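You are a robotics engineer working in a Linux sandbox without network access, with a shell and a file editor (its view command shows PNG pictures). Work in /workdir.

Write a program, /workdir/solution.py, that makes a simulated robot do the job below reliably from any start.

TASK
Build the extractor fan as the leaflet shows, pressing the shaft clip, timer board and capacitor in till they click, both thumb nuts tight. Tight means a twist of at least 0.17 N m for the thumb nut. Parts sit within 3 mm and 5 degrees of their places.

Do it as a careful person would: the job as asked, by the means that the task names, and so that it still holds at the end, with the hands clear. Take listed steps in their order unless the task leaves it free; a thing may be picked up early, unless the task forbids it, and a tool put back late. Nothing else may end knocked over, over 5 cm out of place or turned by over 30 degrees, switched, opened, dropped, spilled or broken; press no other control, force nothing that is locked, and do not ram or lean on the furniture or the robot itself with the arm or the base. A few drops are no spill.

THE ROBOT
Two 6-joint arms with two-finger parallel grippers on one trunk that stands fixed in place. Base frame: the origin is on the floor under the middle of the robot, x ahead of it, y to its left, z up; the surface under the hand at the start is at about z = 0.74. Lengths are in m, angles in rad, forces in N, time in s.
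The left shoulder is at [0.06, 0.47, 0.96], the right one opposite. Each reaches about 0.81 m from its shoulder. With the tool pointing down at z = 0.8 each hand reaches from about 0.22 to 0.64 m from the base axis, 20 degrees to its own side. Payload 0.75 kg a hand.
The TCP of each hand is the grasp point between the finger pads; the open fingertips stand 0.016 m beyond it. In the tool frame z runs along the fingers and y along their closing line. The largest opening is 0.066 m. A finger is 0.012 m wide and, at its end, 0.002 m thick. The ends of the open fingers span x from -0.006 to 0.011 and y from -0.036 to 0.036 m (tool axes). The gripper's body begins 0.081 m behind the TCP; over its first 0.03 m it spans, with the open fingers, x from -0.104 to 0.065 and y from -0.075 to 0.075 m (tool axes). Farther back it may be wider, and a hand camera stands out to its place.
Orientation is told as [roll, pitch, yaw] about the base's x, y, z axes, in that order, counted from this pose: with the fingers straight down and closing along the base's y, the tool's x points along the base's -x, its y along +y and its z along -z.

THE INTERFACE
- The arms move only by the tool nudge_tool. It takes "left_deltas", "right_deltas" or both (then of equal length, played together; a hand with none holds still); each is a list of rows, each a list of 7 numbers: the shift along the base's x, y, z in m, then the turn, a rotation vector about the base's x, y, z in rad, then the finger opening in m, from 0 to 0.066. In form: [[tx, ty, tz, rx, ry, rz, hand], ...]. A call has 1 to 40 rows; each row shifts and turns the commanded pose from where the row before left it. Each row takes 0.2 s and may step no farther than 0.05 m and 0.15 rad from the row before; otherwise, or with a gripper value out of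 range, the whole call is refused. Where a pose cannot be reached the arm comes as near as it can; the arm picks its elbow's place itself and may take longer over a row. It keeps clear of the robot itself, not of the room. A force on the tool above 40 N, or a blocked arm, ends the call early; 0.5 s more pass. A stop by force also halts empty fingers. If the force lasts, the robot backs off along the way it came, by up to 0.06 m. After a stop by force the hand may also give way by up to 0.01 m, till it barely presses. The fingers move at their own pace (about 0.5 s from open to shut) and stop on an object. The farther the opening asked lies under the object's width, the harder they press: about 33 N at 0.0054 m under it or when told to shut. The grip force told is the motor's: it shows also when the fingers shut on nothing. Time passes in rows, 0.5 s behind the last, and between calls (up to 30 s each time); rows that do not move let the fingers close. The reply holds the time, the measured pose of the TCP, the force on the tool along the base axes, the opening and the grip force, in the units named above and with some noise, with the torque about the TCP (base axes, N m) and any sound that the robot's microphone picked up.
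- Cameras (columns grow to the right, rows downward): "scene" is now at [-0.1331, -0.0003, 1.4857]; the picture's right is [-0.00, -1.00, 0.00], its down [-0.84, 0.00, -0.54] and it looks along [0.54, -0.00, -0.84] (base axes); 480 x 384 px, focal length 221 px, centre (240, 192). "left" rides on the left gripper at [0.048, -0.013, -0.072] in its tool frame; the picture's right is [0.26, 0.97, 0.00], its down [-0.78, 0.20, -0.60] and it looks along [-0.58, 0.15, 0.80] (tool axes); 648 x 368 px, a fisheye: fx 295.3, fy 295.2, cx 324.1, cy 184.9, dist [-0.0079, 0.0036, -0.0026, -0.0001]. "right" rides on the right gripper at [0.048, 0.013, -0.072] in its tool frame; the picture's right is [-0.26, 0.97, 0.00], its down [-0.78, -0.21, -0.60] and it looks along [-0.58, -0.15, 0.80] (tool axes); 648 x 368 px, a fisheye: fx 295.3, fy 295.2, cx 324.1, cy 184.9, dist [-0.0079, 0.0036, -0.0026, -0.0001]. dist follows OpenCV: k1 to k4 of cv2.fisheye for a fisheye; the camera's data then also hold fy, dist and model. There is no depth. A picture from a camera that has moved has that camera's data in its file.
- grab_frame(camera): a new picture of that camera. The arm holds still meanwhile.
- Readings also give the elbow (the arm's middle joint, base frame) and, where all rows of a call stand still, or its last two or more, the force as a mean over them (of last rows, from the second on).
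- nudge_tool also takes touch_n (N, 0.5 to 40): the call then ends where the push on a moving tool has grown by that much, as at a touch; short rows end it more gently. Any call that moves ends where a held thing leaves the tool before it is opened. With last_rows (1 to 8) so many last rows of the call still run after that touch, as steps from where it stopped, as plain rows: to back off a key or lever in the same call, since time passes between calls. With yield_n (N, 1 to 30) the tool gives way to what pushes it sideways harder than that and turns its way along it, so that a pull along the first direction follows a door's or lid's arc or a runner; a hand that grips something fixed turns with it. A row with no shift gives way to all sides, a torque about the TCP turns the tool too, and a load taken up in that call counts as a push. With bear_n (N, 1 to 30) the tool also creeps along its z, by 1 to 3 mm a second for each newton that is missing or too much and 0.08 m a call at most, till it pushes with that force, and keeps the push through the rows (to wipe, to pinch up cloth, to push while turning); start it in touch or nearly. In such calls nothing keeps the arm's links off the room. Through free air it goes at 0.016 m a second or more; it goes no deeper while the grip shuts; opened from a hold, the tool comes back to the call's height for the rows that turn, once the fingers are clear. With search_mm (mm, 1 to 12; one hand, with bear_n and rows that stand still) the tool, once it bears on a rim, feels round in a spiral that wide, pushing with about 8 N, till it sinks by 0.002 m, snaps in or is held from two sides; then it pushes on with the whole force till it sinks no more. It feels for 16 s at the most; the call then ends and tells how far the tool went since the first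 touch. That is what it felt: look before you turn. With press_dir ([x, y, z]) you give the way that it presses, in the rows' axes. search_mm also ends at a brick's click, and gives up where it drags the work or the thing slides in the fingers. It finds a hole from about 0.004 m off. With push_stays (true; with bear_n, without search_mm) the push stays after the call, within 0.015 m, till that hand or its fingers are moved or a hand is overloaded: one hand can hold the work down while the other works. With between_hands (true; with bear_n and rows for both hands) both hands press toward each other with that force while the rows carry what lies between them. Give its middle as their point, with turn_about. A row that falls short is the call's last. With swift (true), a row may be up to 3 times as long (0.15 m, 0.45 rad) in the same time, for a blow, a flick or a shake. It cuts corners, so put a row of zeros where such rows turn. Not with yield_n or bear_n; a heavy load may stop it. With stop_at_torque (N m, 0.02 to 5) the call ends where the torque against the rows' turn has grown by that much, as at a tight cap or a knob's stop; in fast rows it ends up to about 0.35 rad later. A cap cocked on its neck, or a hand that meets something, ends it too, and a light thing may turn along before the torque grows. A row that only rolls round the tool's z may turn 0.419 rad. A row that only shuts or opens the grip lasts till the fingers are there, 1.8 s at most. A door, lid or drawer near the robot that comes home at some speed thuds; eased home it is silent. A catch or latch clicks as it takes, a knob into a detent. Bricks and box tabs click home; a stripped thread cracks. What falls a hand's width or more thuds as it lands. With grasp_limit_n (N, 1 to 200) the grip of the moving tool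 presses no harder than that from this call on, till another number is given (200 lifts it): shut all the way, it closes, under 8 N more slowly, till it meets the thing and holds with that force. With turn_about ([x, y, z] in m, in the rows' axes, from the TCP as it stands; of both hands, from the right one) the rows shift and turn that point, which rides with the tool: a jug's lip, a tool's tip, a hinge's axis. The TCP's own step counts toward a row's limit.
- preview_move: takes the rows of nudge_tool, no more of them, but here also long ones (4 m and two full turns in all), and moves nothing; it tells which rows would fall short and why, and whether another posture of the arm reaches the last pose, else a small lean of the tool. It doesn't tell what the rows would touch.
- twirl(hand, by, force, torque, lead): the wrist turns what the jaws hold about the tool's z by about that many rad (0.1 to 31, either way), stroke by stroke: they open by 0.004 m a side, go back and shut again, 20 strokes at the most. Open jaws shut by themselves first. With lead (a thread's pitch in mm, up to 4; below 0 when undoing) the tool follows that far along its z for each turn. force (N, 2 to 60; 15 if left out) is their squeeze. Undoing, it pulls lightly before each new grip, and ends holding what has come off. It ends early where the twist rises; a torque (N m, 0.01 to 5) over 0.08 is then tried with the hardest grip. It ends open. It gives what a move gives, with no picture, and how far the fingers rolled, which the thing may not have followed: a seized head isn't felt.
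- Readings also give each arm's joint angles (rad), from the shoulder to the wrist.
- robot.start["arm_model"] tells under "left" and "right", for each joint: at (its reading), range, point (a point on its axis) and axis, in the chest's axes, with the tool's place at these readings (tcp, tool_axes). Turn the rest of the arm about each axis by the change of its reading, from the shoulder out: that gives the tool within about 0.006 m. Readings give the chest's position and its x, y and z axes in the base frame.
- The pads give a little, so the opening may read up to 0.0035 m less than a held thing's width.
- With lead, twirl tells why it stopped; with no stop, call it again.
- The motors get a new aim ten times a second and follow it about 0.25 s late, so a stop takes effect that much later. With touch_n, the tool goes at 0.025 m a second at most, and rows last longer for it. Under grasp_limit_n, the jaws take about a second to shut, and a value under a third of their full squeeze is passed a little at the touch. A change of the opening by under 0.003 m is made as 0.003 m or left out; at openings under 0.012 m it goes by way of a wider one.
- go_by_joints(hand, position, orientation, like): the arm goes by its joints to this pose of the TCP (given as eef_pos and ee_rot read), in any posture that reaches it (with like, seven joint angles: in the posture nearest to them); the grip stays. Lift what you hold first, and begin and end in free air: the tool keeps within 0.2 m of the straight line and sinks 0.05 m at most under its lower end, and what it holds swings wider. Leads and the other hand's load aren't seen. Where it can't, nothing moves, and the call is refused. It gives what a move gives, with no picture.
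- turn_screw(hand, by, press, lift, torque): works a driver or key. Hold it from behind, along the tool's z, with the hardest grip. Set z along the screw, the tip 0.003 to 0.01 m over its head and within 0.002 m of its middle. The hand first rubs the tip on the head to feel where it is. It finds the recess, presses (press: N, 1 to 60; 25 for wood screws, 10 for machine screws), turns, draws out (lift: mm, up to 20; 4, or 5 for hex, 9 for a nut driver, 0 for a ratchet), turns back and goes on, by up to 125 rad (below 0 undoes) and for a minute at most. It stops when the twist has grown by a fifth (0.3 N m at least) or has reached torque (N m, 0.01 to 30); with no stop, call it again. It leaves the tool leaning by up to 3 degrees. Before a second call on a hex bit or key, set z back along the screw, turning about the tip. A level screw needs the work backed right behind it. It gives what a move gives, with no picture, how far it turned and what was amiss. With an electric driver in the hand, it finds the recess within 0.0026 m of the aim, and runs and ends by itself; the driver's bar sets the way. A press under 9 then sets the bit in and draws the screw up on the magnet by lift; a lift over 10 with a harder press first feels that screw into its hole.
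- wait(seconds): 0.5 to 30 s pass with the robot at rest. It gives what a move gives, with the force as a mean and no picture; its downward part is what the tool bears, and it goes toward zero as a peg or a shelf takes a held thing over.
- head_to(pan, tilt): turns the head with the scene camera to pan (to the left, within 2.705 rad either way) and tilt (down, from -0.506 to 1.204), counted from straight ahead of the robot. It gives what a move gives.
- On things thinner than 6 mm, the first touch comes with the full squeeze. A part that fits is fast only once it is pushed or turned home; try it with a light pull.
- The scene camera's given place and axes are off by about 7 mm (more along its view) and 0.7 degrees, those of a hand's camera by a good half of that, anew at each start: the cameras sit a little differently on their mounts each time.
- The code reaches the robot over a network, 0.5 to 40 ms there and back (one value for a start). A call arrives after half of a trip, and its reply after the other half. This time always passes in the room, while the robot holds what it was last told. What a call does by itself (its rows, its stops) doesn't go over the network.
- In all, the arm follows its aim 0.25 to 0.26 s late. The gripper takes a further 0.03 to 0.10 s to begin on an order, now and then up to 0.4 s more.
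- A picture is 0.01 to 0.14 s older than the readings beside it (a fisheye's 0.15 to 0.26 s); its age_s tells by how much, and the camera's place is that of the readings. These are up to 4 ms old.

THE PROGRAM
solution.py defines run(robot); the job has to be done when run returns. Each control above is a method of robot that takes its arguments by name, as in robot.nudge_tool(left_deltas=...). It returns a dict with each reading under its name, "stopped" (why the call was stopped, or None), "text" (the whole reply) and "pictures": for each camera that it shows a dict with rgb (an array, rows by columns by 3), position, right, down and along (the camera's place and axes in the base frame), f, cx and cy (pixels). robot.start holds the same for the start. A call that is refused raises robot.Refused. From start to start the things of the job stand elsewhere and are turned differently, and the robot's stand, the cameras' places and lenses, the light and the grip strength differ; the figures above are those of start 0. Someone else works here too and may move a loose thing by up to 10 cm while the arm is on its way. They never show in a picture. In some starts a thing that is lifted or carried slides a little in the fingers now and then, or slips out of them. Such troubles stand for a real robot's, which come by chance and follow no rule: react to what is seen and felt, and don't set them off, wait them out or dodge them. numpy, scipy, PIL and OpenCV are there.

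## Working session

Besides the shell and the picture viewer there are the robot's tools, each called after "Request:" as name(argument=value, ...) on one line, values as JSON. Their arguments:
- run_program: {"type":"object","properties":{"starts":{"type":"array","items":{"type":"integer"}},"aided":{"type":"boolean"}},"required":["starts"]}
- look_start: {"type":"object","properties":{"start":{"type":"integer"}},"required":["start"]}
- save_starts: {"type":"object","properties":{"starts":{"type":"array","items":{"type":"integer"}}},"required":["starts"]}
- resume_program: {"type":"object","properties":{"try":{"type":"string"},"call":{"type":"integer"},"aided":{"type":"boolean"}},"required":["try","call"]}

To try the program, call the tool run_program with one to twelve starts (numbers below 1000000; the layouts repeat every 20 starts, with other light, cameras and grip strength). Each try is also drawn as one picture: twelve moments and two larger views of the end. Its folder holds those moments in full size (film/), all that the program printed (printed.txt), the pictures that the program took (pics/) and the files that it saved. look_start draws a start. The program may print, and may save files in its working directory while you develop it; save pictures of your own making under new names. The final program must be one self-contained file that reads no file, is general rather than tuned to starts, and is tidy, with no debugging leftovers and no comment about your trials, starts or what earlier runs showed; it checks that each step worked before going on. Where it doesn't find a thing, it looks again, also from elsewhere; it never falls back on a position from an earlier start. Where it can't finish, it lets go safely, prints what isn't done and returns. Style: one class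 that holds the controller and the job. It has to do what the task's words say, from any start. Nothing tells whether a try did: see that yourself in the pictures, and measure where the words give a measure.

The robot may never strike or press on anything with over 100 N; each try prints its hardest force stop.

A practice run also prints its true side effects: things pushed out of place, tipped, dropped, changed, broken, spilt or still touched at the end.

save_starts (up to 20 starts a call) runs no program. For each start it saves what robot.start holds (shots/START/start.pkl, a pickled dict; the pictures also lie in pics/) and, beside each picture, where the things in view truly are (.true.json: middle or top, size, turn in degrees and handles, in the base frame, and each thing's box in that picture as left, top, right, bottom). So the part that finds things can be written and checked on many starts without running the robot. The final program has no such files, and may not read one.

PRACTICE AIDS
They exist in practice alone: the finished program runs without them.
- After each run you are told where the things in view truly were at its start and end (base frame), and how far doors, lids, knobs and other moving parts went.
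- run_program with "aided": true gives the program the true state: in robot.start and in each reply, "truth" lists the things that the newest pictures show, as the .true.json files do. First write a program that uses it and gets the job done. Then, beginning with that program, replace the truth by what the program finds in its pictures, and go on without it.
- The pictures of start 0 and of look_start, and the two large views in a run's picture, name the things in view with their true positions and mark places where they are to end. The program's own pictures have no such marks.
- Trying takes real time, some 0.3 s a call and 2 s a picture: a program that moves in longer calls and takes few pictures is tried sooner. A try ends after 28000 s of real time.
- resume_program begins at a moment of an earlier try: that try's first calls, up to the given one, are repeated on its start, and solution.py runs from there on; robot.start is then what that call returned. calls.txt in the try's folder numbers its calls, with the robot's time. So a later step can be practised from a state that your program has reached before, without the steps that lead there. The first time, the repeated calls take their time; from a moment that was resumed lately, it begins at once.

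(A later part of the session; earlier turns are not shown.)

```bash
cd /workdir && cat src/f_job.py; cat dev/hooks.py
```

```text
    # ------------------------------------------------------------ the job

    def place_housing(self):
        """Brings the housing to where the hands get at all its seats."""
        for _ in range(3):
            stand, in_way = self.choose_stand()
            if stand is self.where["housing"]:
                return
            for name in in_way:
                self.put_aside(name, stand, SHAPES["housing"]["solids"])
            self.set_down(self.bring("housing", stand, False), stand)
            self.housing_moves += 1
            for hand in HANDS:
                self.study_housing(hand, SIDES[:5])
            if not any(s["stand"] == self.housing_moves for s in self.sightings):
                raise self.Lost("housing")
            self.weed_sightings()
            if np.isfinite(self.judge_stand(self.where["housing"])[0]):
                return
        raise self.Failed("the housing could not be brought within reach")

    def preview_seat(self, hand, grip):
        """Measures the housing from where the hand will be with the cover, which then hides it."""
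        tool = self.options(hand, "cover", self.seat("cover"), self.maps("cover"), [grip], 8.0)[1][0]
        if not self.spot_housing(self.look_from(hand, within_reach(hand, raised(tool, 45))), (4, 4, 1, 0.3, 0.3, 2)):
            raise self.Lost("housing")

    def insert(self, hand, name):
        """Lowers the held part into its seat, feeling round if it lands on the edge; gives the tool's pose there."""
        point, entry, inside, _ = SEATS[name]
        turn = inv(self.seat(name)) @ self.posed(hand, self.seat(name))

        def target(height, shift=np.zeros(3)):
            return pose(shift + (0, 0, height)) @ self.seat(name) @ turn @ inv(self.held[hand][1])

        def align(sigma, shift):
            view = self.look(hand)
            self.check_hold(hand, view)
            if name != "cover" and not self.spot_housing(view, sigma):
                raise self.Lost("housing")
            self.settle(hand, target(entry + 12, shift), 1.0, 2)
            for slack in (0.4, 1.0, 1.8):
                if self.settle(hand, target(entry + 4, shift), slack, 5, self.held[hand][1][:3, 3]):
                    break

        self.travel(hand, within_reach(hand, target(max(entry + 24, 76 - point[2]))))
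        align((4, 4, 1, 0.3, 0.3, 2), PECKS[0])
        self.clicked = False
        for shift in PECKS:
            align((1, 1, 0.5, 0.2, 0.2, 0.5), shift)
            if norm((self.tool(hand) - target(0, shift))[:2, 3]) > 3:
                raise self.Failed(f"the hand does not get over the seat of the {name}")
            gap = self.lower(hand, target(-2, shift)) - 2
            if gap > inside - 0.5:
                gap = self.bear(hand, target(0, shift), 10)
            self.note("inserted", name, shift, gap)
            if gap < inside or self.clicked:
                return target(0, shift)
            self.move(hand, target(entry + 8, shift), 2)
        raise self.Failed(f"the {name} does not go into its seat")

    def hover(self, name, ways):
        """Brings a hand over the best of these ways to touch a fitted part; gives that hand and the tool's pose."""
        maps = margins(self.heights(name) - LEEWAY)
        costs = [self.options(hand, "housing", self.where["housing"], maps, ways, 0.0, 12.0)[0] for hand in HANDS]
        if not np.isfinite(np.min(costs)):
            raise self.Failed(f"no hand gets at the {name} to press it in")
        side, way = divmod(np.argmin(costs), len(ways))
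        hand, (tool, opening, _) = HANDS[side], ways[way]
        above = within_reach(hand, raised(self.where["housing"] @ tool, max(30, 105 - tool[2, 3])))
        if not self.spot_housing(self.look_from(hand, above), (4, 4, 1, 0.3, 0.3, 3)):
            raise self.Lost("housing")
        self.grip(hand, opening, 200)
        return hand, self.where["housing"] @ tool

    def look_back(self, hand):
        """Lifts the empty hand clear of the fan, opens it and takes a picture."""
        tool = self.tool(hand)
        if tool[2, 3] < TABLE + 105:
            self.move(hand, within_reach(hand, raised(tool, TABLE + 110 - tool[2, 3])), 10)
        self.grip(hand, OPEN)
        return self.look(hand)

    def level_mount(self, hand):
        """Presses the mount down by its wall, where it stands highest, till it is level; gives the last hand used."""
        for _ in range(5):
            view = self.look_back(hand)
            self.spot_housing(view, (3, 3, 1, 0.3, 0.3, 2))
            found = self.match(view, "mount", self.seat("mount"), (1, 1, 1.5, 5, 5, 1))
            error = inv(self.seat("mount")) @ found["place"]
            self.note("level", "mount", found)
            if found["match"] < 0.35 or (tilt_of(error) < 0.026 and error[2, 3] < 1):
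                break
            hand, tool = self.hover("mount", levellers(np.arctan2(-error[1, 2], -error[0, 2])))
            self.move(hand, raised(tool, 30), 12)
            if self.settle(hand, raised(tool, 16), 0.6, 4) or self.settle(hand, raised(tool, 16), 2.0, 4):
                self.move(hand, raised(tool, 3.5), 4)
                self.settle(hand, raised(tool, 3.5), 0.8, 2)
                self.grip(hand, 0, HANDLING["mount"][2])
                gap = self.bear(hand, tool, SEATS["mount"][3])
                self.note("tamped", "mount", gap, self.width(hand))
            self.let_go(hand)
        return hand

    def tamp(self, name):
        """Presses on a part with the fingertips till it clicks."""
        hand, tool = self.hover(name, tampers(name))
        self.settle(hand, raised(tool, 9), 0.5)
        self.lower(hand, raised(tool, -2), 4, 3)
        gap = self.bear(hand, tool, 31)
        self.note("tamped", name, gap, self.clicked)
        self.let_go(hand)

    def is_seated(self, hand, name):
        """Looks at a part that has been let go, from elsewhere too if need be; tells whether it is in its seat."""
        place, height = self.where[name], SEATS[name][1] if name in CLICKING else 4
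        doubt = 1 + abs(place[2, 3] - self.seat(name)[2, 3]) / 2
        for turn in (None, 0.0, 1.2, -1.2):
            tool = None if turn is None else self.vantage(hand, place[:3, 3], turn, 0, 170)
            view = self.look_back(hand) if tool is None else self.look_from(hand, tool)
            self.spot_housing(view, (3, 3, 1, 0.3, 0.3, 2))
            if self.spot(view, name, (1.5, 1.5, doubt, 1.5, 1.5, 1.5), 0.3):
                error = inv(self.seat(name)) @ self.where[name]
                self.note("seated", name, error[:3, 3], np.degrees(tilt_of(error)))
                if norm(error[:2, 3]) < 4 and -4 < error[2, 3] < height and tilt_of(error) < 0.12:
                    return True
        return False

    def put_in(self, name):
        """Fetches a part, puts it into its seat and presses on it; gives the hand that did it."""
        hand = next((h for h in HANDS if self.held[h]), None) or self.bring(name, self.seat(name), True)
        tool = self.insert(hand, name)
        gap = self.bear(hand, tool, SEATS[name][3])
        if gap > 2.5 and name not in ("mount", *NUTS):
            gap = self.bear(hand, tool, 26)
        self.note("pressed", name, gap, self.clicked)
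        self.release(hand)
        self.fitted.append(name)
        return self.level_mount(hand) if name == "mount" else hand

    def install(self, name):
        """Fits a part, and fits it anew if it does not sit right or does not click when it should."""
        for _ in range(3):
            hand = nearest_hand(self.where[name][:3, 3]) if name in self.fitted else self.put_in(name)
            done = self.is_seated(hand, name)
            if name in CLICKING:
                for _ in range(2):
                    if done and not self.clicked:
                        self.tamp(name)
                done = self.clicked
            if done:
                return
            self.note("NOT SEATED", name)
            if not self.turned.get(name):
                self.fitted.remove(name)
            if name in MARKS:
                self.orient([], name)
        raise self.Failed(f"the {name} does not click" if name in CLICKING else f"the {name} is not in its seat")

    def brace(self, name):
        """Lets one hand hold the fan by the other stud; gives the hand that is to turn this nut."""
        costs = self.brace_costs(name, self.where["housing"], self.maps(*NUTS))
        tools = self.where["housing"] @ braces(name)
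        if not np.isfinite(costs.min()):
            raise self.Failed(f"the hands don't get at {name} together")
        side, way = divmod(costs.argmin(), len(tools))
        hand = HANDS[1 - side]
        if not self.spot_housing(self.look_from(hand, within_reach(hand, raised(tools[way], 30))), (4, 4, 3, 0.3, 0.3, 2)):
            raise self.Lost("housing")
        tool = self.where["housing"] @ braces(name)[way]
        self.opening[hand] = 38.0
        self.settle(hand, raised(tool, 15), 0.8, 4)
        self.settle(hand, tool, 0.8, 4)
        self.grip(hand, 0, 200)
        self.note("brace", hand, costs.min(), lean_of(tool), self.width(hand), self.tool(hand)[:3, 3] - tool[:3, 3])
        self.press(hand, self.tool(hand), 9)
        return OTHER[hand]

    def roll(self, hand, point, start, end, learn=False):
        """Rolls the upright tool about a point from one spin to another; tells whether nothing stopped it."""
        spins = np.linspace(start, end, 2 + int(abs(end - start) / 0.14))[1:]
        return self.drive(hand, self.course(hand, [upright(hand, point, spin) for spin in spins]), learn=learn)

    def sight_nut(self, hand, name):
        """Looks at the cover from above a nut; gives the point at which the tool takes the nut."""
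        point = apply(self.where["housing"], SEATS[name][0])
        inward = self.where["housing"][:2, 3] - point[:2]
        spin = np.clip(wrap(np.arctan2(inward[1], inward[0]) - bearing(hand, point)), -STROKE, STROKE)
        self.opening[hand] = OPEN
        self.travel(hand, upright(hand, point + 55 * UP, spin))
        if not self.spot_housing(self.look(hand), (4, 4, 3, 0.3, 0.3, 1.5)):
            raise self.Lost("housing")
        self.opening[hand] = 38.0
        self.roll(hand, point + 45 * UP, spin, STROKE + 0.5, True)
        return apply(self.where["housing"], SEATS[name][0]) + 14.5 * UP

    def stroke(self, hand, name, point, idle):
        """Turns a nut till the wrist is at its end, or is drawn aside; tells whether the nut held the fingers back."""
        spin, twists, peak = STROKE, self.twists[name], 0.0
        while spin > 0.01 - STROKE:
            step = min(0.15 if max(twists) > 0.13 else 0.3 if self.turned[name] > 32 else 1.1, spin + STROKE)
            if not self.roll(hand, point, spin, spin - step):
                return True
            spin, self.turned[name] = spin - step, self.turned[name] + step
            twists.append(self.reading[hand + "_torque"][2] - idle)
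            peak, drift = max(peak, twists[-1]), norm((self.tool(hand)[:3, 3] - point)[:2])
            self.note("turn", name, self.turned[name], spin, twists[-1], self.width(hand), self.tool(hand)[:3, 3] - point, self.reading[OTHER[hand] + "_mean force"])
            if peak > TIGHT or peak > max(twists[-1] + 0.06, 0.16) or drift > (3.5 if peak > 0.16 else 5):
                break
        return peak > 0.16

    def is_tight(self, name):
        """Whether a nut has taken the full twist once, or nearly that three times."""
        return max(self.twists[name]) > TIGHT or sum(twist > SNUG for twist in self.twists[name]) > 2

    def screw(self, hand, name):
        """Turns a nut, stroke by stroke, till it is tight or the fingers keep slipping."""
        point = middle = self.sight_nut(hand, name)
        self.roll(hand, point + 18 * UP, STROKE + 0.5, STROKE)
        idle, slips = np.mean([self.call("wait", seconds=0.5)[hand + "_torque"][2] for _ in range(8)]), 0
        while self.turned[name] < 70 and slips < 4:
            self.settle(hand, upright(hand, middle, STROKE), 0.6, 4)
            if self.grip(hand, 0, 200) < 19:
                self.note("slipped", self.width(hand))
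                return
            if self.stroke(hand, name, point, idle):
                slips += 1
            else:
                middle = np.r_[(apply(self.tool(hand), (0, 0, 8)) + middle)[:2] / 2, point[2]]
            if self.is_tight(name):
                return
            self.grip(hand, 38)
            self.roll(hand, middle, wrap(heading_of(self.tool(hand)) - bearing(hand, point)), STROKE, True)

    def fasten(self, name):
        """Puts a thumb nut on its stud and screws it tight while the other hand holds the fan."""
        for _ in range(4):
            self.install(name)
            hand = self.brace(name)
            try:
                self.screw(hand, name)
            finally:
                for each in (hand, OTHER[hand]):
                    self.let_go(each, 14)
                self.where[name] = self.seat(name)
            self.note("tightened", name, np.array(self.twists[name][-4:]), max(self.twists[name]))
            if self.is_tight(name):
                return

    def check_nuts(self):
        for name in NUTS:
            if not self.is_tight(name):
                raise self.Failed(f"{name} took a twist of only {max(self.twists[name]):.2f} N m")

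    def persist(self, step, *arguments):
        """Does a step; looks for whatever goes astray in it and tries again."""
        for _ in range(14):
            try:
                return step(*arguments)
            except self.Lost as lost:
                self.note("LOST", lost.args[0])
                self.find_again(lost.args[0])
        raise self.Failed("things keep going astray")

    def withdraw(self):
        """Puts down what is still held and takes both hands away."""
        for hand in HANDS:
            try:
                if self.held[hand]:
                    self.put_back(hand)
                self.park(hand)
            except self.Failed as reason:
                print(f"The {hand} hand could not withdraw: {reason}")

    def build(self):
        steps = [("finding the parts", self.find_parts), ("placing the housing", self.place_housing),
                 *[(f"fitting the {name}", self.fasten if name in NUTS else self.install, name) for name in SEATS],
                 ("getting both nuts tight", self.check_nuts)]
        for number, (_, *step) in enumerate(steps):
            try:
                self.persist(*step)
            except self.Failed as reason:
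                print(f"Stopped, as {reason}. Not done: {', '.join(label for label, *_ in steps[number:])}.")
                break
        else:
            print("The fan is built.")
        self.withdraw()

import pickle, time, traceback
np.set_printoptions(precision=2,suppress=True,linewidth=220)
NAMES={'fan housing':'housing','draught flap':'flap','rubber motor mount':'mount','fan motor':'motor','blue impeller':'impeller','grey inlet ring':'ring','round lint filter':'filter','grille cover':'cover','red shaft clip':'clip','timer board':'board','capacitor':'capacitor','thumb nut':'nut','small slotted holder':'holder','leaflet':'leaflet'}
class Dev(FanBuilder):
    def __init__(self,robot):
        self.f=open('out.txt','w'); self.n=0; self.views=[]; self.truth=robot.start.get('truth',[]); self.t0=time.process_time()
        super().__init__(robot)
    def log(self,*a): print('[%d %.0fs]'%(self.n,self.reading['t']),*[round(float(x),2) if isinstance(x,(float,np.floating)) else x for x in a],file=self.f,flush=True)
    def call(self,control,**k):
        r=super().call(control,**k); self.n+=1
        if control=='grab_frame': self.pic={a:b for a,b in r['pictures'][k['camera']].items() if a!='rgb'}
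        if r.get('truth'): self.truth=r['truth']
        if control!='grab_frame':
            odd=[l for l in r['text'].split('\n') if l and not l.startswith(('t:','left_','right_','chest','head','left joints','right joints'))]
            if odd or r['stopped']: self.log('  !!',control,r['stopped'],odd)
        return r
    def look(self,hand,*a,**k):
        v=super().look(hand,*a,**k); v['n']=self.n; v['pic']=self.pic; v['read']={a:b for a,b in self.reading.items() if a.startswith(hand)}
        import copy
        self.views.append({**{a:b for a,b in v.items() if a not in('features','fingers','rgb','tints','shown')},'jpg':cv2.imencode('.png',v['rgb'])[1],'truth':self.truth,'where':copy.deepcopy(self.where),'held':copy.deepcopy(self.held),'fitted':list(self.fitted)})
        return v
    def tr(self,name):
        return [(np.array(t['centre'])*1000,t['yaw'],t['tilt']) for t in self.truth if NAMES.get(t['name'])==name]
    def true_place(self,name,i=0):
        c,yaw,tilt=self.tr(name)[i]; yaw=np.radians(yaw)
        if name=='housing': return flat(c[0],c[1],yaw)@pose((0,-11.5,0))
        return flat(c[0],c[1],yaw,750. if name in('flap','board') else TABLE)
    def save(self):
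        self.log('cpu',time.process_time()-self.t0)
        pickle.dump(self.views[85:170],open('views2.pkl','wb')); pickle.dump(self.views[170:],open('views3.pkl','wb'))
        pickle.dump(dict(views=self.views[:85],zero=self.zero,merr=self.mount_error,mount=self.mount,lag=self.lag,chain=self.chain),open('views.pkl','wb'))
    def state(self,name):
        pickle.dump({k:v for k,v in self.__dict__.items() if k not in('robot','f','views','reading','persist') and not callable(v)}|{'reading':{a:b for a,b in self.reading.items() if a not in('pictures','truth')}},open(name,'wb'))
def _note(self,*w):
    out=[]
    for x in w:
        if isinstance(x,dict): out+=[x['change'][:3],np.degrees(x['change'][3:]),'found %.0f match %.2f'%(x['found'],x['match'])]; self.views[-1].setdefault('fits',[]).append((w[1],x['place']))
        else: out.append(x)
    self.log(*out)
Dev.note=_note
def calib(b,h):
    H=b.where['housing']; c=H[:3,3]; az=bearing(h,c)
    for dh,lean,back,z in ((0,0.1,40,170),(0.9,0.0,20,140),(-0.9,0.0,20,140),(0,0.5,110,130),(0.7,0.45,90,150),(-0.7,0.45,90,150),(1.9,0,10,140),(-1.9,0,10,140)):
        hd=az+dh; T0=tool_at(c+[0,0,z]-back*np.array([np.cos(hd),np.sin(hd),0]),hd,lean); T=within_reach(h,T0)
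        if not np.isfinite(strain(h,T[None])[0]) or (norm(T-T0)>60 and abs(dh)>1): continue
        b.travel(h,T); v=b.look(h); n=sum(s['hand']==h for s in b.sightings)
        ok=b.sight_housing(v,(10,10,6,3,3,3) if n<3 else (3,3,3,1,1,1),3000 if n<3 else 600)
        if not ok: b.log('sight failed',dh,lean)
    b.log(h,b.zero[h]*1000,b.mount_error[h][:3],b.mount_error[h][3:]*1000,b.where['housing'][:2,3],norm(b.calibrate(),axis=1))
def take_truth(b):
    for n in NAMES.values():
        for i,(c,yaw,tilt) in enumerate(b.tr(n)):
            if n=='leaflet': continue
            T=b.true_place(n,i)
            if n=='capacitor': T=T@pose((0,0,12.5),(0,np.pi/2,0))@pose((0,0,-27))
            if n=='board': T=T@pose((-5.5,0,0),(0,0.02,0))
            k=n
            if n=='nut': k='nut 1' if 'nut 1' not in b.where or norm(b.where['nut 1'][:2,3]-T[:2,3])<5 else 'nut 2'
            b.where.setdefault(k,T)
def aided_start(b):
    take_truth(b)
    for h in HANDS: b.park(h)
    for h in HANDS:
        for y in(100,400):
            b.travel(h,tool_at((380,y if h=='left' else -y,1020),0,0.2)); b.look(h); take_truth(b)
        b.park(h)
    b.log(sorted(b.where))
def run(robot):
    if STATE:
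        import base64,zlib
        b=Dev.__new__(Dev); d=pickle.loads(zlib.decompress(base64.b64decode(STATE)))
        b.tipped={'capacitor'}; b.__dict__.update(d); b.robot=robot; b.f=open('out.txt','w'); b.views=[]; b.reading={**d.get('reading',{}),**robot.start}; b.t0=time.process_time()
        if 'left_eef_pos' not in b.reading: b.reading.update(robot.wait(seconds=0.5)); b.n+=1
    else: b=Dev(robot)
    try: experiment(b)
    except Exception: b.log(traceback.format_exc()); print('EXC',traceback.format_exc()[-300:])
    b.state(f'state{b.n}.pkl'); b.save()
def true_rel(b,n):
    if b.tr(kind_of(n)) and b.tr('housing'):
        for c,yaw,tilt in b.tr(kind_of(n)): b.log('TRUE',n,apply(inv(b.true_place('housing')),c),round(yaw-b.tr('housing')[0][1]),tilt,'H',b.tr('housing')[0][:2])
MID={'housing':(0,11.5,42),'flap':(0,0,31),'mount':(0,0,8.6),'motor':(0,0,23),'impeller':(0,0,10.5),'ring':(0,0,7),'filter':(0,0,7),'cover':(0,0,20.4),'clip':(0,0,6),'board':(5.6,0,29),'capacitor':(0,0,27),'nut':(0,0,7)}
def _check(self,hand,view):
    FanBuilder.check_hold(self,hand,view)
    view=self.views[-1]; n,hold=self.held[hand]; P=view['tool']@hold; c=apply(P,MID[kind_of(n)]); T=self.tr(kind_of(n))
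    if T:
        t=min(T,key=lambda t:norm(t[0]-c)); e=c-t[0]
        if n!='housing' and self.tr('housing') and norm(c[:2]-self.where['housing'][:2,3])<130:
            F=dict(self.views[-1].get('fits',[])); e[:2]-=(apply(self.where['housing'],MID['housing'])-self.tr('housing')[0][0])[:2]
        else: e[:2]=0
        self.log('inhand',n,'below tcp',view['tool'][2,3]-t[0][2],'tilt',t[2],np.degrees(tilt_of(P)),'err',e,'w',self.width(hand))
Dev.check_hold=_check
```

```bash
cd /workdir && sed -n 78,140p src/cc_parts.py; cat src/dd_survey.py
```

```text
    def grasp(x, y, heading, lean, cost=0.0):
        return pinch((x, y, tips), heading, lean, 0 if kind == "nut" else 2), width, cost

    if kind == "housing":
        return [grasp(AXIS[0] + 54 * np.cos(a), 54 * np.sin(a), a + side, lean, 1.5 * a * a)
                for a in np.linspace(-0.9, 0.9, 7) for side in (-np.pi / 2, np.pi / 2) for lean in LEANS[:5]]
    if kind in STANDING:
        along = 0 if kind == "flap" else np.pi / 2
        return [grasp(0, 0, along + flip, lean) for flip in (0, np.pi) for lean in (-0.4, -0.2, *LEANS[:5])]
    if kind == "mount":
        return [grasp(0, 21, 0, lean) for lean in LEANS]
    if kind == "cover":
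        return [grasp(0, 0, heading, lean) for heading in np.arange(12) * np.pi / 12 for lean in (*LEANS, 1.0)]
    return [grasp(0, 0, 0, lean) for lean in LEANS[:1 if kind == "capacitor" else None]]


@cache
def slants(name):
    """More ways to hold a part that is not upright: at slopes that serve to turn it up, and askew to reach far."""
    radius, height = ROLLING[kind_of(name)]

    def grasp(z, slope, depth, skew=0.0):
        return pose((0, 0, z), (skew, 0, 0)) @ tool_at((0, 0, 0), 0, np.radians(slope)) @ pose((-2, 0, depth - TIP))

    if name != "capacitor":
        return [(grasp(height / 2 + max(8.5 - height / 2, 0) * np.sign(90 - slope), side * slope, 3.5), 2 * radius, 0.0)
                for slope in (38, 52, 70, 90, 110, 128, 142, 170) for side in (-1, 1)]
    return [*[(grasp(z, side * slope, 6), 2 * radius, abs(z - 30) / 40)
              for z in (30, 14, 44) for slope in (38, 45, 55, 70, 90, 110, 125, 135, 142) for side in (-1, 1)],
            *[(pose(turn=(0, 0, turn)) @ grasp(27, 0, depth, side * np.pi / 2), height, 2.5 - depth / 3)
              for turn in (0, np.pi / 24) for side in (-1, 1) for depth in (6, 0)],
            *[(grasp(z, slope, depth, side * skew), height, cost) for slope in (-142, -38, 38, 142) for side in (-1, 1)
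              for z, depth, skew, cost in ((27, 3, 1.1, 3.0), (13, 6, 0.4, 4.0), (41, 6, 0.4, 4.0))]]


def tampers(name):
    """The ways to press on a fitted part with the shut fingertips, as grasps of the housing."""
    top = np.add(SEATS[name][0], footprint(name)[:, 2].max() * UP)
    headings = (0, np.pi) if name == "board" else np.arange(12) * np.pi / 6
    return [(tool_at(top, heading, lean) @ pose((-2, 0, -TIP)), 0.0, 0.0) for heading in headings for lean in (0, 0.2)]


def levellers(angle):
    """The ways to take the wall of the fitted mount at about this angle, as grasps of the housing."""
    return [(pinch((AXIS[0] + 20.5 * np.cos(a), 20.5 * np.sin(a), 14), a + side, lean), 12.5, 3 * abs(a - angle))
            for a in angle + np.linspace(-1.5, 1.5, 11) for side in (-np.pi / 2, np.pi / 2) for lean in LEANS[:3]]


@cache
def braces(name):
    """Tool poses in the housing's frame that hold the other stud, out of the way of a hand that turns this nut."""
    x, y, _ = SEATS[name][0]
    tools = [pinch((-x, -y, 75.3), heading, lean) for heading in np.arange(24) * np.pi / 12 for lean in (0.2, 0.4, 0.6, 0.75)]
    return np.array([tool for tool in tools if norm(apply(tool, HAND_SKIN)[:, :2] - (x, y), axis=1).min() > 132])


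def equivalents(name, place):
    count = HANDLING[kind_of(name)][3]
    return np.array([place @ pose(turn=(0, 0, 2 * np.pi * i / count)) for i in range(count)])


def rests(name, x, y, tipped):
    """The ways in which a part can be at a spot on the table; the flap and the board stand in their holder."""

    # ------------------------------------------------------------ finding things

    def vantage(self, hand, point, turn, lean, distance, floor=110):
        """The reachable tool pose that shows a point most nearly from the wished side, slope and distance."""
        choices = corners(turn * np.linspace(1, 0, 5), lean + np.arange(0, 1.05, 0.15), distance * 1.2 ** np.arange(6))
        choices = choices[np.argsort(norm((choices - (turn, lean, distance)) / (0.5, 0.25, 80), axis=1))]
        tools = np.array([tool_at(point, bearing(hand, point) + side, slope) @ pose((0.33 * far - 48, 0, 72 - 0.94 * far))
                          for side, slope, far in choices])
        heights, skin = widened(self.heights(), 20), np.vstack([finger_skin(OPEN)[::3], HAND_SKIN])
        for tool in tools[strain(hand, tools) < 2]:
            points = apply(tool, skin)
            if headroom(heights, points) > 25 and points[:, 2].min() > TABLE + floor:
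                return tool
        return None

    def look_from(self, hand, tool):
        self.park(OTHER[hand])
        if not self.held[hand]:
            self.opening[hand] = OPEN
        self.travel(hand, tool)
        return self.look(hand)

    def survey(self, hand, turn=0.0):
        """Pictures of one side of the table."""
        side = 1 if hand == "left" else -1
        return [self.look_from(hand, within_reach(hand, tool_at((x, side * y, 1040), turn, lean))) for x, y, lean in SURVEY]

    def study_housing(self, hand, sides):
        """Calibrates an arm by looking at the housing from several sides."""
        been = []
        for turn, lean in sides:
            tool = self.vantage(hand, self.where["housing"][:3, 3] + (0, 0, 40), turn, lean, 210)
            if tool is None or any(np.allclose(tool, other) for other in been):
                continue
            been.append(tool)
            rough = sum(s["hand"] == hand and s["stand"] == self.housing_moves for s in self.sightings) < 3
            seen = self.sight_housing(self.look_from(hand, tool), (12, 12, 6, 3, 3, 4) if rough else (3, 3, 3, 1, 1, 1), 3000 if rough else 600)
            self.note("study", hand, turn, lean, seen)

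    def detect(self, views, name, slack=1.0):
        """Searches the pictures for a part, leaving out what is known; gives its place or None."""
        kind, masks = kind_of(name), []
        colour, filled, free, height = LOOKS[kind]
        lift = SEATS[name][0][2] if name in self.fitted else 0
        unknown = {name, "holder"} | (set(STANDING) if name in STANDING else set())
        unknown |= {"housing", *self.fitted} if name in ("housing", *self.fitted) else set()
        for view in views:
            masks.append(view["shown"].copy())
            for other, place in self.where.items():
                if other not in unknown:
                    masks[-1] &= ~silhouette(view, apply(place, footprint(other)))
        best, best_merit, least = None, 0.0, 0.4 if len(views) <= 2 * len(SURVEY) else 0.32
        for spot, contrast in likely_spots(views, masks, colour, filled, free, height + lift):
            if contrast < best_merit / 2:
                break
            patch = spot + np.vstack([circle(filled), circle(filled / 2)])
            worth = [sample(mask.astype(np.float32), project(v["lens"], apply(inv(v["camera"]), patch))).mean()
                     - norm(spot - v["camera"][:3, 3]) / 1200 for v, mask in zip(views, masks)]
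            chosen = [views[i] for i in np.argsort(worth)[::-1][:2] if worth[i] > max(max(worth) - 0.25, 0)]
            if not chosen:
                continue
            sigma = np.array([6 + filled / 12] * 2 + [1, 0.5, 0.5, 0]) * slack + (0, 0, 0, 0, 0, 12)
            places = rests(name, *spot[:2], name in self.tipped)
            fits = [self.match(chosen[0], name, raised(place, lift), sigma) for place in places[:7 if name in MARKS else None]]
            fits = [max(fits, key=lambda f: f["found"] * f["match"])]
            fits += [self.match(view, name, fits[0]["place"], sigma * (0.6, 0.6, 1, 1, 1, 0.2)) for view in chosen[1:]]
            match = np.mean([f["match"] for f in fits])
            self.note("candidate", name, spot[:2], contrast, [round(float(f["match"]), 2) for f in fits])
            if fits[0]["match"] > least and match > least - 0.05 and match * contrast > best_merit:
                best, best_merit = fits[0]["place"], match * contrast
        return best

    def beside_board(self, views, name):
        """Searches the pictures for a part in the holder's other slot; gives its place or None."""
        if "board" not in self.where:
            return None
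        board = self.where["board"]
        views = sorted(views, key=lambda view: norm(view["camera"][:3, 3] - board[:3, 3]))[:6]
        places = [flat(*apply(board, (side, 0, 0))[:2], yaw_of(board) + np.pi / 2, TABLE + 10) for side in (-47, 47)]
        best = max((self.match(view, name, place, (4, 4, 1, 0.5, 0.5, 3)) for place in places for view in views),
                   key=lambda found: found["found"] * found["match"])
        return best["place"] if best["match"] > 0.5 else None

    def shape(self, name):
        return (TIPPED_SHAPES if name in self.tipped else SHAPES)[kind_of(name)]

    def match(self, view, name, place, sigma, tries=600):
        axes = pose(apply(place, footprint(name).mean(0)))
        return fit(view, self.shape(name), place, np.array(sigma, float), axes, self.blockers(view, name), tries)

    def face(self, views, name):
        """Turns a part's place round if its marked face shows on the other side; tells how sure that is."""
        turn, points, normal, weights = MARKS[name]
        evidence = 0.0
        for view in views:
            found = self.match(view, name, self.where[name], (5, 5, 1, 0.5, 0.5, 2))
            for sign, place in ((1, found["place"]), (-1, found["place"] @ turn)):
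                sight = apply(inv(place), view["camera"][:3, 3]) - points.mean(0)
                pixels = project(view["lens"], apply(inv(view["camera"]) @ place, points))
                if found["match"] > 0.45 and sight @ normal > 0.33 * norm(sight) \
                        and in_sight(view, apply(place, points), self.blockers(view, name)).all():
                    colour = np.median(sample(view["tints"], pixels), 0)
                    marked = np.clip(np.r_[colour, place[2, :3] @ normal, 1] @ weights, -1, 1)
                    self.note("face", name, sign, marked, sight @ normal / norm(sight))
                    evidence += sign * marked
        if evidence < 0:
            self.where[name] = self.where[name] @ turn
        return abs(evidence)

    def orient(self, views, name):
        """Makes sure which way round a part lies, looking at it from the side if the pictures leave a doubt."""
        views, point = list(views), apply(self.where[name], MARKS[name][1].mean(0))
        hand = nearest_hand(point)
        normal = self.where[name][:3, :3] @ MARKS[name][2]
        turn = wrap(2 * (np.arctan2(normal[1], normal[0]) - bearing(hand, point))) / 2
        for side, lean in ((turn, 0.35), (turn - np.copysign(np.pi, turn), 0.35), (turn, 0.6), (0, 0)):
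            if self.face(views, name) > 1.4:
                return
            tool = self.vantage(hand, point, side, lean, 170)
            if tool is not None:
                views.append(self.look_from(hand, tool))
        self.face(views, name)

    def inspect(self, name):
        """Finds out how a part that may have tipped over is lying, by a close look from several sides."""
        point = apply(self.where[name], (0, 0, ROLLING[kind_of(name)][1] / 2))
        hand = nearest_hand(point)
        tools = [self.vantage(hand, point, turn, 0.2, 140, 50) for turn in (1.6, -1.6, 0)]
        views = [self.look_from(hand, tool) for tool in tools if tool is not None]
        fits = [[self.match(view, name, place, (4, 4, 1, 0.3, 0.3, 8)) for view in views]
                for place in rests(name, *point[:2], True)]
        merits = [sum(found["found"] * found["match"] for found in each) for each in fits]
        best = [found for found in fits[np.argmax(merits)] if found["match"] > 0.4]
        self.note("inspect", name, np.round(merits), *fits[np.argmax(merits)])
        if not best:
            raise self.Lost(name)
        self.where[name] = best[-1]["place"]
        if tilt_of(self.where[name]) < 0.1:
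            self.tipped.remove(name)

    def find_housing(self, views):
        """Finds the housing, not taking the cover for it, and calibrates the arms on it; tells whether that worked."""
        self.where, self.sightings = {}, []
        for name in ("cover", "housing"):
            place = self.detect(views, name, 3.0)
            if place is not None:
                self.put(name, flat(*place[:2, 3], yaw_of(place)))
        if "housing" in self.where:
            for hand in HANDS:
                self.study_housing(hand, SIDES)
            for view in views:
                self.sight_housing(self.locate_view(view), (3, 3, 3, 1, 1, 1), 600)
            self.weed_sightings()
        self.where.pop("cover", None)
        return len(self.sightings) > 5

    def find_parts(self):
        """Looks the table over till it has found every part."""
        views, calibrated = [], False
        for turn in (0.0, 0.7, -0.7):
            views += self.survey("left", turn) + self.survey("right", turn)
            calibrated = calibrated or self.find_housing(views)
            for name in PARTS if calibrated else ():
                for finder in (self.beside_board, self.detect)[name != "flap":]:
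                    place = None if name in self.where else finder([self.locate_view(view) for view in views], name)
                    if place is not None:
                        self.put(name, place)
            if all(name in self.where for name in PARTS):
                break
        else:
            raise self.Failed("not found: " + ", ".join(name for name in PARTS if name not in self.where))
        self.place_holder()
        for name in MARKS:
            self.orient(views, name)
        for name in SEATS:
            point = apply(self.where[name], footprint(name).mean(0))
            hand = nearest_hand(point)
            tool = self.vantage(hand, point, 0, 0, 170) if span(hand, point) > 700 else None
            if tool is not None:
                self.spot(self.look_from(hand, tool), name, (8, 8, 1, 0.3, 0.3, 5))

    def place_holder(self):
        """The holder lies between the flap and the board, which stand in it."""
        flap, board = self.where["flap"][:2, 3], self.where["board"][:2, 3]
        yaw = np.arctan2(*(board - flap)[::-1]) - np.pi / 2
        self.where["holder"] = flat(*(flap + board) / 2, yaw)
        if abs(wrap(yaw_of(self.where["flap"]) - yaw)) > np.pi / 2:
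            self.where["flap"] = self.where["flap"] @ pose(turn=(0, 0, np.pi))

    def shift_holder(self, name, last):
        """Takes it that the holder, with what else stands in it, went along with a part that was moved."""
        turn = wrap(2 * (yaw_of(self.where[name]) - yaw_of(last))) / 2
        change = flat(*self.where[name][:2, 3], turn) @ inv(flat(*last[:2, 3]))
        for other in {"holder", *STANDING} - {name, *self.fitted}:
            self.where[other] = change @ self.where[other]

    def search(self, point):
        """Takes more and more pictures: first round about a point, then all over the table."""
        hand, views = nearest_hand(point), []
        for turn in (0, 0.9, -0.9):
            tool = self.vantage(hand, point, turn, 0, 300)
            if tool is not None:
                views.append(self.look_from(hand, tool))
                yield views
        for each in (hand, OTHER[hand]):
            views += self.survey(each)
            yield views

    def find_again(self, name):
        """Looks for a thing that is not where it was; the closed fan is known by its cover."""
        sought = "cover" if name == "housing" and "cover" in self.fitted else name
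        last = self.where[sought]
        for views in self.search(np.r_[apply(last, footprint(sought).mean(0))[:2], TABLE]):
            place = self.detect(views, sought, 2.0 if name == "housing" else 1.0)
            if place is None:
                continue
            self.note("found again", name, place[:3, 3] - last[:3, 3])
            if sought != name:
                place = max(equivalents(sought, place), key=lambda p: p[:3, 0] @ last[:3, 0]) @ inv(last) @ self.where[name]
            self.put(name, flat(*place[:2, 3], yaw_of(place)) if name == "housing" else place)
            if name in MARKS:
                self.orient(views, name)
            if name in STANDING and norm((last - self.where["holder"])[:2, 3]) < 40:
                self.shift_holder(name, last)
            return
        raise self.Failed(f"the {name} can't be found")
```

```bash
cd /workdir && cat src/de_plan.py; wc src/*.py
```

```text
    # ------------------------------------------------------------ planning

    def heights(self, *without, things=None):
        things = self.where if things is None else things
        return relief([(flat(0, 0), PLATFORM + LEAFLET)] + [(place, SHAPES[kind_of(name)]["solids"])
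                                                            for name, place in things.items() if name not in without])

    def maps(self, *without, things=None):
        return margins(self.heights(*without, things=things))

    def grips(self, name):
        return grasps(name) + (slants(name) if name in self.tipped else [])

    def free_places(self, name, heights):
        """Places on the table, within reach, where a part could be put down."""
        if name in STANDING:
            return []
        heights, step = widened(heights, 22), 60 if name in ("cover", "housing", *self.tipped) else 30
        return [place for x in range(240, 560, step) for y in range(-420, 421, step)
                for place in rests(name, x, y, name in self.tipped) if headroom(heights, apply(place, footprint(name))) > -1]

    def options(self, hand, name, place, maps, grips, room=14.0, lean_cost=2.0):
        """For each grasp of a part at a place: the least cost and the tool pose that has it."""
        tools = equivalents(name, place)[None] @ np.array([grip[0] for grip in grips])[:, None]
        level = np.abs(tools[..., 2, 1]) < 0.14
        costs = np.full(level.shape, np.inf)
        if level.any():
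            costs[level] = effort(hand, tools[level]) + lean_cost * lean_of(tools[level]) ** 2
        least, chosen = np.full(len(grips), np.inf), tools[:, 0].copy()
        for i in np.flatnonzero(np.isfinite(costs.min(1))):
            skin = finger_skin(min(OPEN, grips[i][1] + room))
            for k in np.argsort(costs[i]):
                if costs[i, k] >= least[i]:
                    break
                tight, roomy, wide = (headroom(heights, apply(tools[i, k], points))
                                      for heights, points in zip(maps, (skin, skin, HAND_SKIN)))
                cost = costs[i, k] + (np.inf if tight < 0.3 or wide < 4 else (roomy < 0.3) + 0.5 * (wide < 15))
                if cost < least[i]:
                    least[i], chosen[i] = cost, tools[i, k]
        return least + [grip[2] for grip in grips], chosen

    def rate(self, name, place, maps, *terms):
        """The cost of every grasp of a part at a place, the left hand's first."""
        return np.concatenate([self.options(hand, name, place, maps, self.grips(name), *terms)[0] for hand in HANDS])

    def rate_seat(self, name, seat, maps):
        return self.rate(name, seat, maps, 8.0, 12.0 if HANDLING[kind_of(name)][3] > 2 else 4.0)

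    def route(self, name, goal, seated):
        """The first leg of the best way to the goal, by regrasping on the table if need be.

        It gives the hand, the grasp, the place to go to and whether that is the goal."""
        maps, places = self.maps(name), [self.where[name], goal]
        costs = [self.rate(name, places[0], maps), self.rate_seat(name, goal, maps) if seated else self.rate(name, goal, maps)]
        if not np.isfinite(costs[0].min() + costs[1].min()):
            raise self.Failed(f"no hand gets at the {name} or at its place")
        if (costs[0] + costs[1]).min() > costs[0].min() + costs[1].min() + RELAY_COST:
            places += self.free_places(name, self.heights(name))
            costs += [self.rate(name, place, maps) + 0.2 for place in places[2:]]
        costs, spots = np.array(costs), np.array([place[:2, 3] for place in places])
        legs = np.array([(cost + costs).min(1) + norm(spots - spot, axis=1) / 600 for cost, spot in zip(costs, spots)])
        totals, before = dijkstra(legs + RELAY_COST, indices=0, return_predecessors=True)
        if not np.isfinite(totals[1]):
            raise self.Failed(f"there is no way to carry the {name}")
        first = 1
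        while before[first] != 0:
            first = before[first]
        side, grip = divmod((costs[0] + costs[first]).argmin(), len(self.grips(name)))
        self.note("route", name, HANDS[side], grip, totals[1], places[first][:3, 3], first == 1)
        return HANDS[side], self.grips(name)[grip], places[first], first == 1

    def best_rest(self, name, heights, grips=None, hands=HANDS):
        """The free place to which a part is most easily brought with one of these grasps; None if there is none."""
        maps, places = margins(heights - (0 if grips is None else LEEWAY)), self.free_places(name, heights)
        if grips is None:
            grips, start = self.grips(name), self.where[name]
            lifts = self.rate(name, start, self.maps(name))
        else:
            lifts, start = 0.0, self.tool(hands[0])
        costs = [(lifts + np.concatenate([self.options(hand, name, place, maps, grips)[0] for hand in hands])).min()
                 + norm(place[:2, 3] - start[:2, 3]) / 600 for place in places]
        return places[np.argmin(costs)] if np.isfinite(min(costs, default=np.inf)) else None

    def nut_work(self, name, stands):
        """For each place of the housing, turning hand and brace of the other hand: the cost of tightening a nut."""
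        studs, holds = stands @ pose(SEATS[name][0]), stands[:, None] @ braces(name)
        wrists, costs = holds[..., :2, 3] - HAND_LENGTH * holds[..., :2, 2], []
        for hand in HANDS:
            turning = np.min([effort(hand, studs @ tool_at((0, 0, 15), heading)) for heading in (0, 2.1, 4.2)], 0)
            apart = np.min([norm(first[:, None] - second, axis=2) for first in arm_line(hand, studs[:, :2, 3])
                            for second in arm_line(OTHER[hand], wrists)], 0)
            costs.append(2 * turning[:, None] + effort(OTHER[hand], holds) + shortfall(apart, 200, 160)
                         + shortfall(studs[:, :1, 3], 250, 222) + shortfall(wrists[..., 0], 200, 110))
        return np.stack(costs, 1)

    def brace_costs(self, name, stand, maps):
        """The same for one place of the housing, with regard to what stands about."""
        room = headroom(maps[2], np.array([apply(tool, HAND_SKIN) for tool in stand @ braces(name)]))
        return self.nut_work(name, stand[None])[0] + shortfall(room, 16, 4)

    def rough_costs(self, name, goals, lean_cost):
        """The cost of carrying a part to each of many goals, by the arms' reach alone."""
        grips = self.grips(name)
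        picks = self.rate(name, self.where[name], self.maps(things={})).reshape(2, -1)
        turns = equivalents(name, np.eye(4))[::max(1, HANDLING[kind_of(name)][3] // 3)]
        upright = [i for i, grip in enumerate(grips) if lean_of(grip[0]) < 0.1][:4]
        direct, best = np.full((2, len(goals)), np.inf)
        for hand, pick in zip(HANDS, picks):
            for i in {*upright, *[i for i in np.argsort(pick)[:3 if len(turns) > 2 else 10] if np.isfinite(pick[i])]}:
                cost = effort(hand, goals[:, None] @ (turns @ grips[i][0])).min(1) + lean_cost * lean_of(grips[i][0]) ** 2
                direct, best = np.minimum(direct, pick[i] + cost), np.minimum(best, cost)
        return direct if name in STANDING else np.minimum(direct, best + min(picks.min(), 9) + 2 * RELAY_COST)

    def crowded(self, name, stands):
        """For each place of the housing: whether this thing lies in its way."""
        points = apply(self.where[name], footprint(name))[:, :2]
        points = cv2.convexHull(points.astype(np.float32))[:, 0]
        points = np.vstack([points, (points + np.roll(points, 1, 0)) / 2, points.mean(0)])
        own = (points - stands[:, None, :2, 3]) @ stands[:, :2, :2]
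        return (np.abs(own - (0, 11.5)) < (90 + 18, 86.5 + 18)).all(2).any(1)

    def judge_stand(self, stand):
        """The cost of the job with the housing at this place, and the parts that have to make way first."""
        things, total, in_way = {**self.where, "housing": stand}, 0.0, []
        for name in SEATS:
            maps = self.maps(name, things=things)
            pick, seat = self.rate(name, things.pop(name), maps), self.rate_seat(name, stand @ pose(SEATS[name][0]), maps)
            moved = stand is not self.where["housing"]
            if not np.isfinite(pick.min()) and not np.isfinite(self.rate(name, self.where[name], self.maps(name, "housing", things=things)).min()):
                pick = self.rate(name, self.where[name], self.maps(things={}))
            elif moved and (self.crowded(name, stand[None])[0] or not np.isfinite(pick.min())):
                in_way.append(name)
                pick = self.rate(name, self.where[name], self.maps(name)) + 2 * RELAY_COST
            total += min((pick + seat).min(), np.inf if name in STANDING else pick.min() + seat.min() + 2 * RELAY_COST)
            if name in CLICKING:
                total += min(self.options(hand, "housing", stand, maps, tampers(name), 0.0, 12.0)[0].min() for hand in HANDS)
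            if name in NUTS:
                total += self.brace_costs(name, stand, maps).min()
                total += np.mean([min(self.brace_costs(name, stand @ drift, maps).min(), 20) for drift in DRIFTS])
            if not np.isfinite(total):
                break
        return total, in_way

    def rank_stands(self, stands):
        """The best of these places for the housing: for each the cost, the parts in its way and the place."""
        here = self.where["housing"]
        costs = norm(stands[:, :2, 3] - here[:2, 3], axis=1) / 600
        for name in (*SEATS, "holder"):
            costs += self.crowded(name, stands) * (1e3 if name in (*STANDING, "holder") else 2 * RELAY_COST)
        costs += 1e3 * ((footprint("housing") @ stands[:, 0, :3].T + stands[:, 0, 3]).min(0) < 200)
        for name in (*STANDING, *NUTS, "housing", "cover", "motor", "capacitor", "filter"):
            stands, costs = stands[costs < 1e3], costs[costs < 1e3]
            if not len(stands):
                return []
            if name in NUTS:
                costs += self.nut_work(name, stands).min((1, 2))
            elif name == "housing":
                costs += self.rough_costs(name, stands, 2.0)
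            else:
                costs += self.rough_costs(name, stands @ pose(SEATS[name][0]), 4.0) * (4 if name == "motor" else 1)
        choices, lifts = [], self.rate("housing", here, self.maps("housing"))
        while len(choices) < 40 and costs.min() < 1e3 and sum(choice[0] < 1e3 for choice in choices) < 10:
            stand = stands[costs.argmin()]
            costs[np.abs(stands - stand)[:, :2].max(1)[:, [0, 3]].dot((1 / 0.3, 1 / 35)) < 1] = np.inf
            total, in_way = self.judge_stand(stand)
            drops = self.rate("housing", stand, self.maps("housing", *in_way))
            carry = min((lifts + drops).min(), lifts.min() + drops.min() + 4 * RELAY_COST)
            choices.append((total + carry + 2 * RELAY_COST, in_way, stand))
        return choices

    def choose_stand(self):
        """The best place for the housing, and the parts that have to make way for it."""
        grid = corners(range(295, 500, 20), range(-240, 361, 30), np.arange(24) * np.pi / 12)
        choices = [(*self.judge_stand(self.where["housing"]), self.where["housing"])]
        for shift in corners((0, 10), (0, 15), (0, np.pi / 24)):
            choices += self.rank_stands(np.array([flat(*spot) for spot in grid + shift]))
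            if sum(choice[0] < 1e3 for choice in choices) >= 8:
                break
        total, in_way, stand = min(choices, key=lambda choice: choice[0])
        self.note("stand", stand[:2, 3], np.degrees(yaw_of(stand)), in_way, total, np.array([c[0] for c in choices]))
        if not np.isfinite(total):
            raise self.Failed("there is no place for the housing at which the hands can fit every part")
        return stand, in_way
   240   1288   9049 src/a_geom.py
   182   1519  10540 src/b_shapes.py
   188   1368  10442 src/c_fit.py
   149   1499   9137 src/cc_parts.py
   278   1563  14654 src/d_robot.py
   227   1504  12889 src/dd_survey.py
   184   1388  11839 src/de_plan.py
   225   1276  11699 src/e_handle.py
   288   1592  14782 src/f_job.py
  1961  12997 105031 total
```

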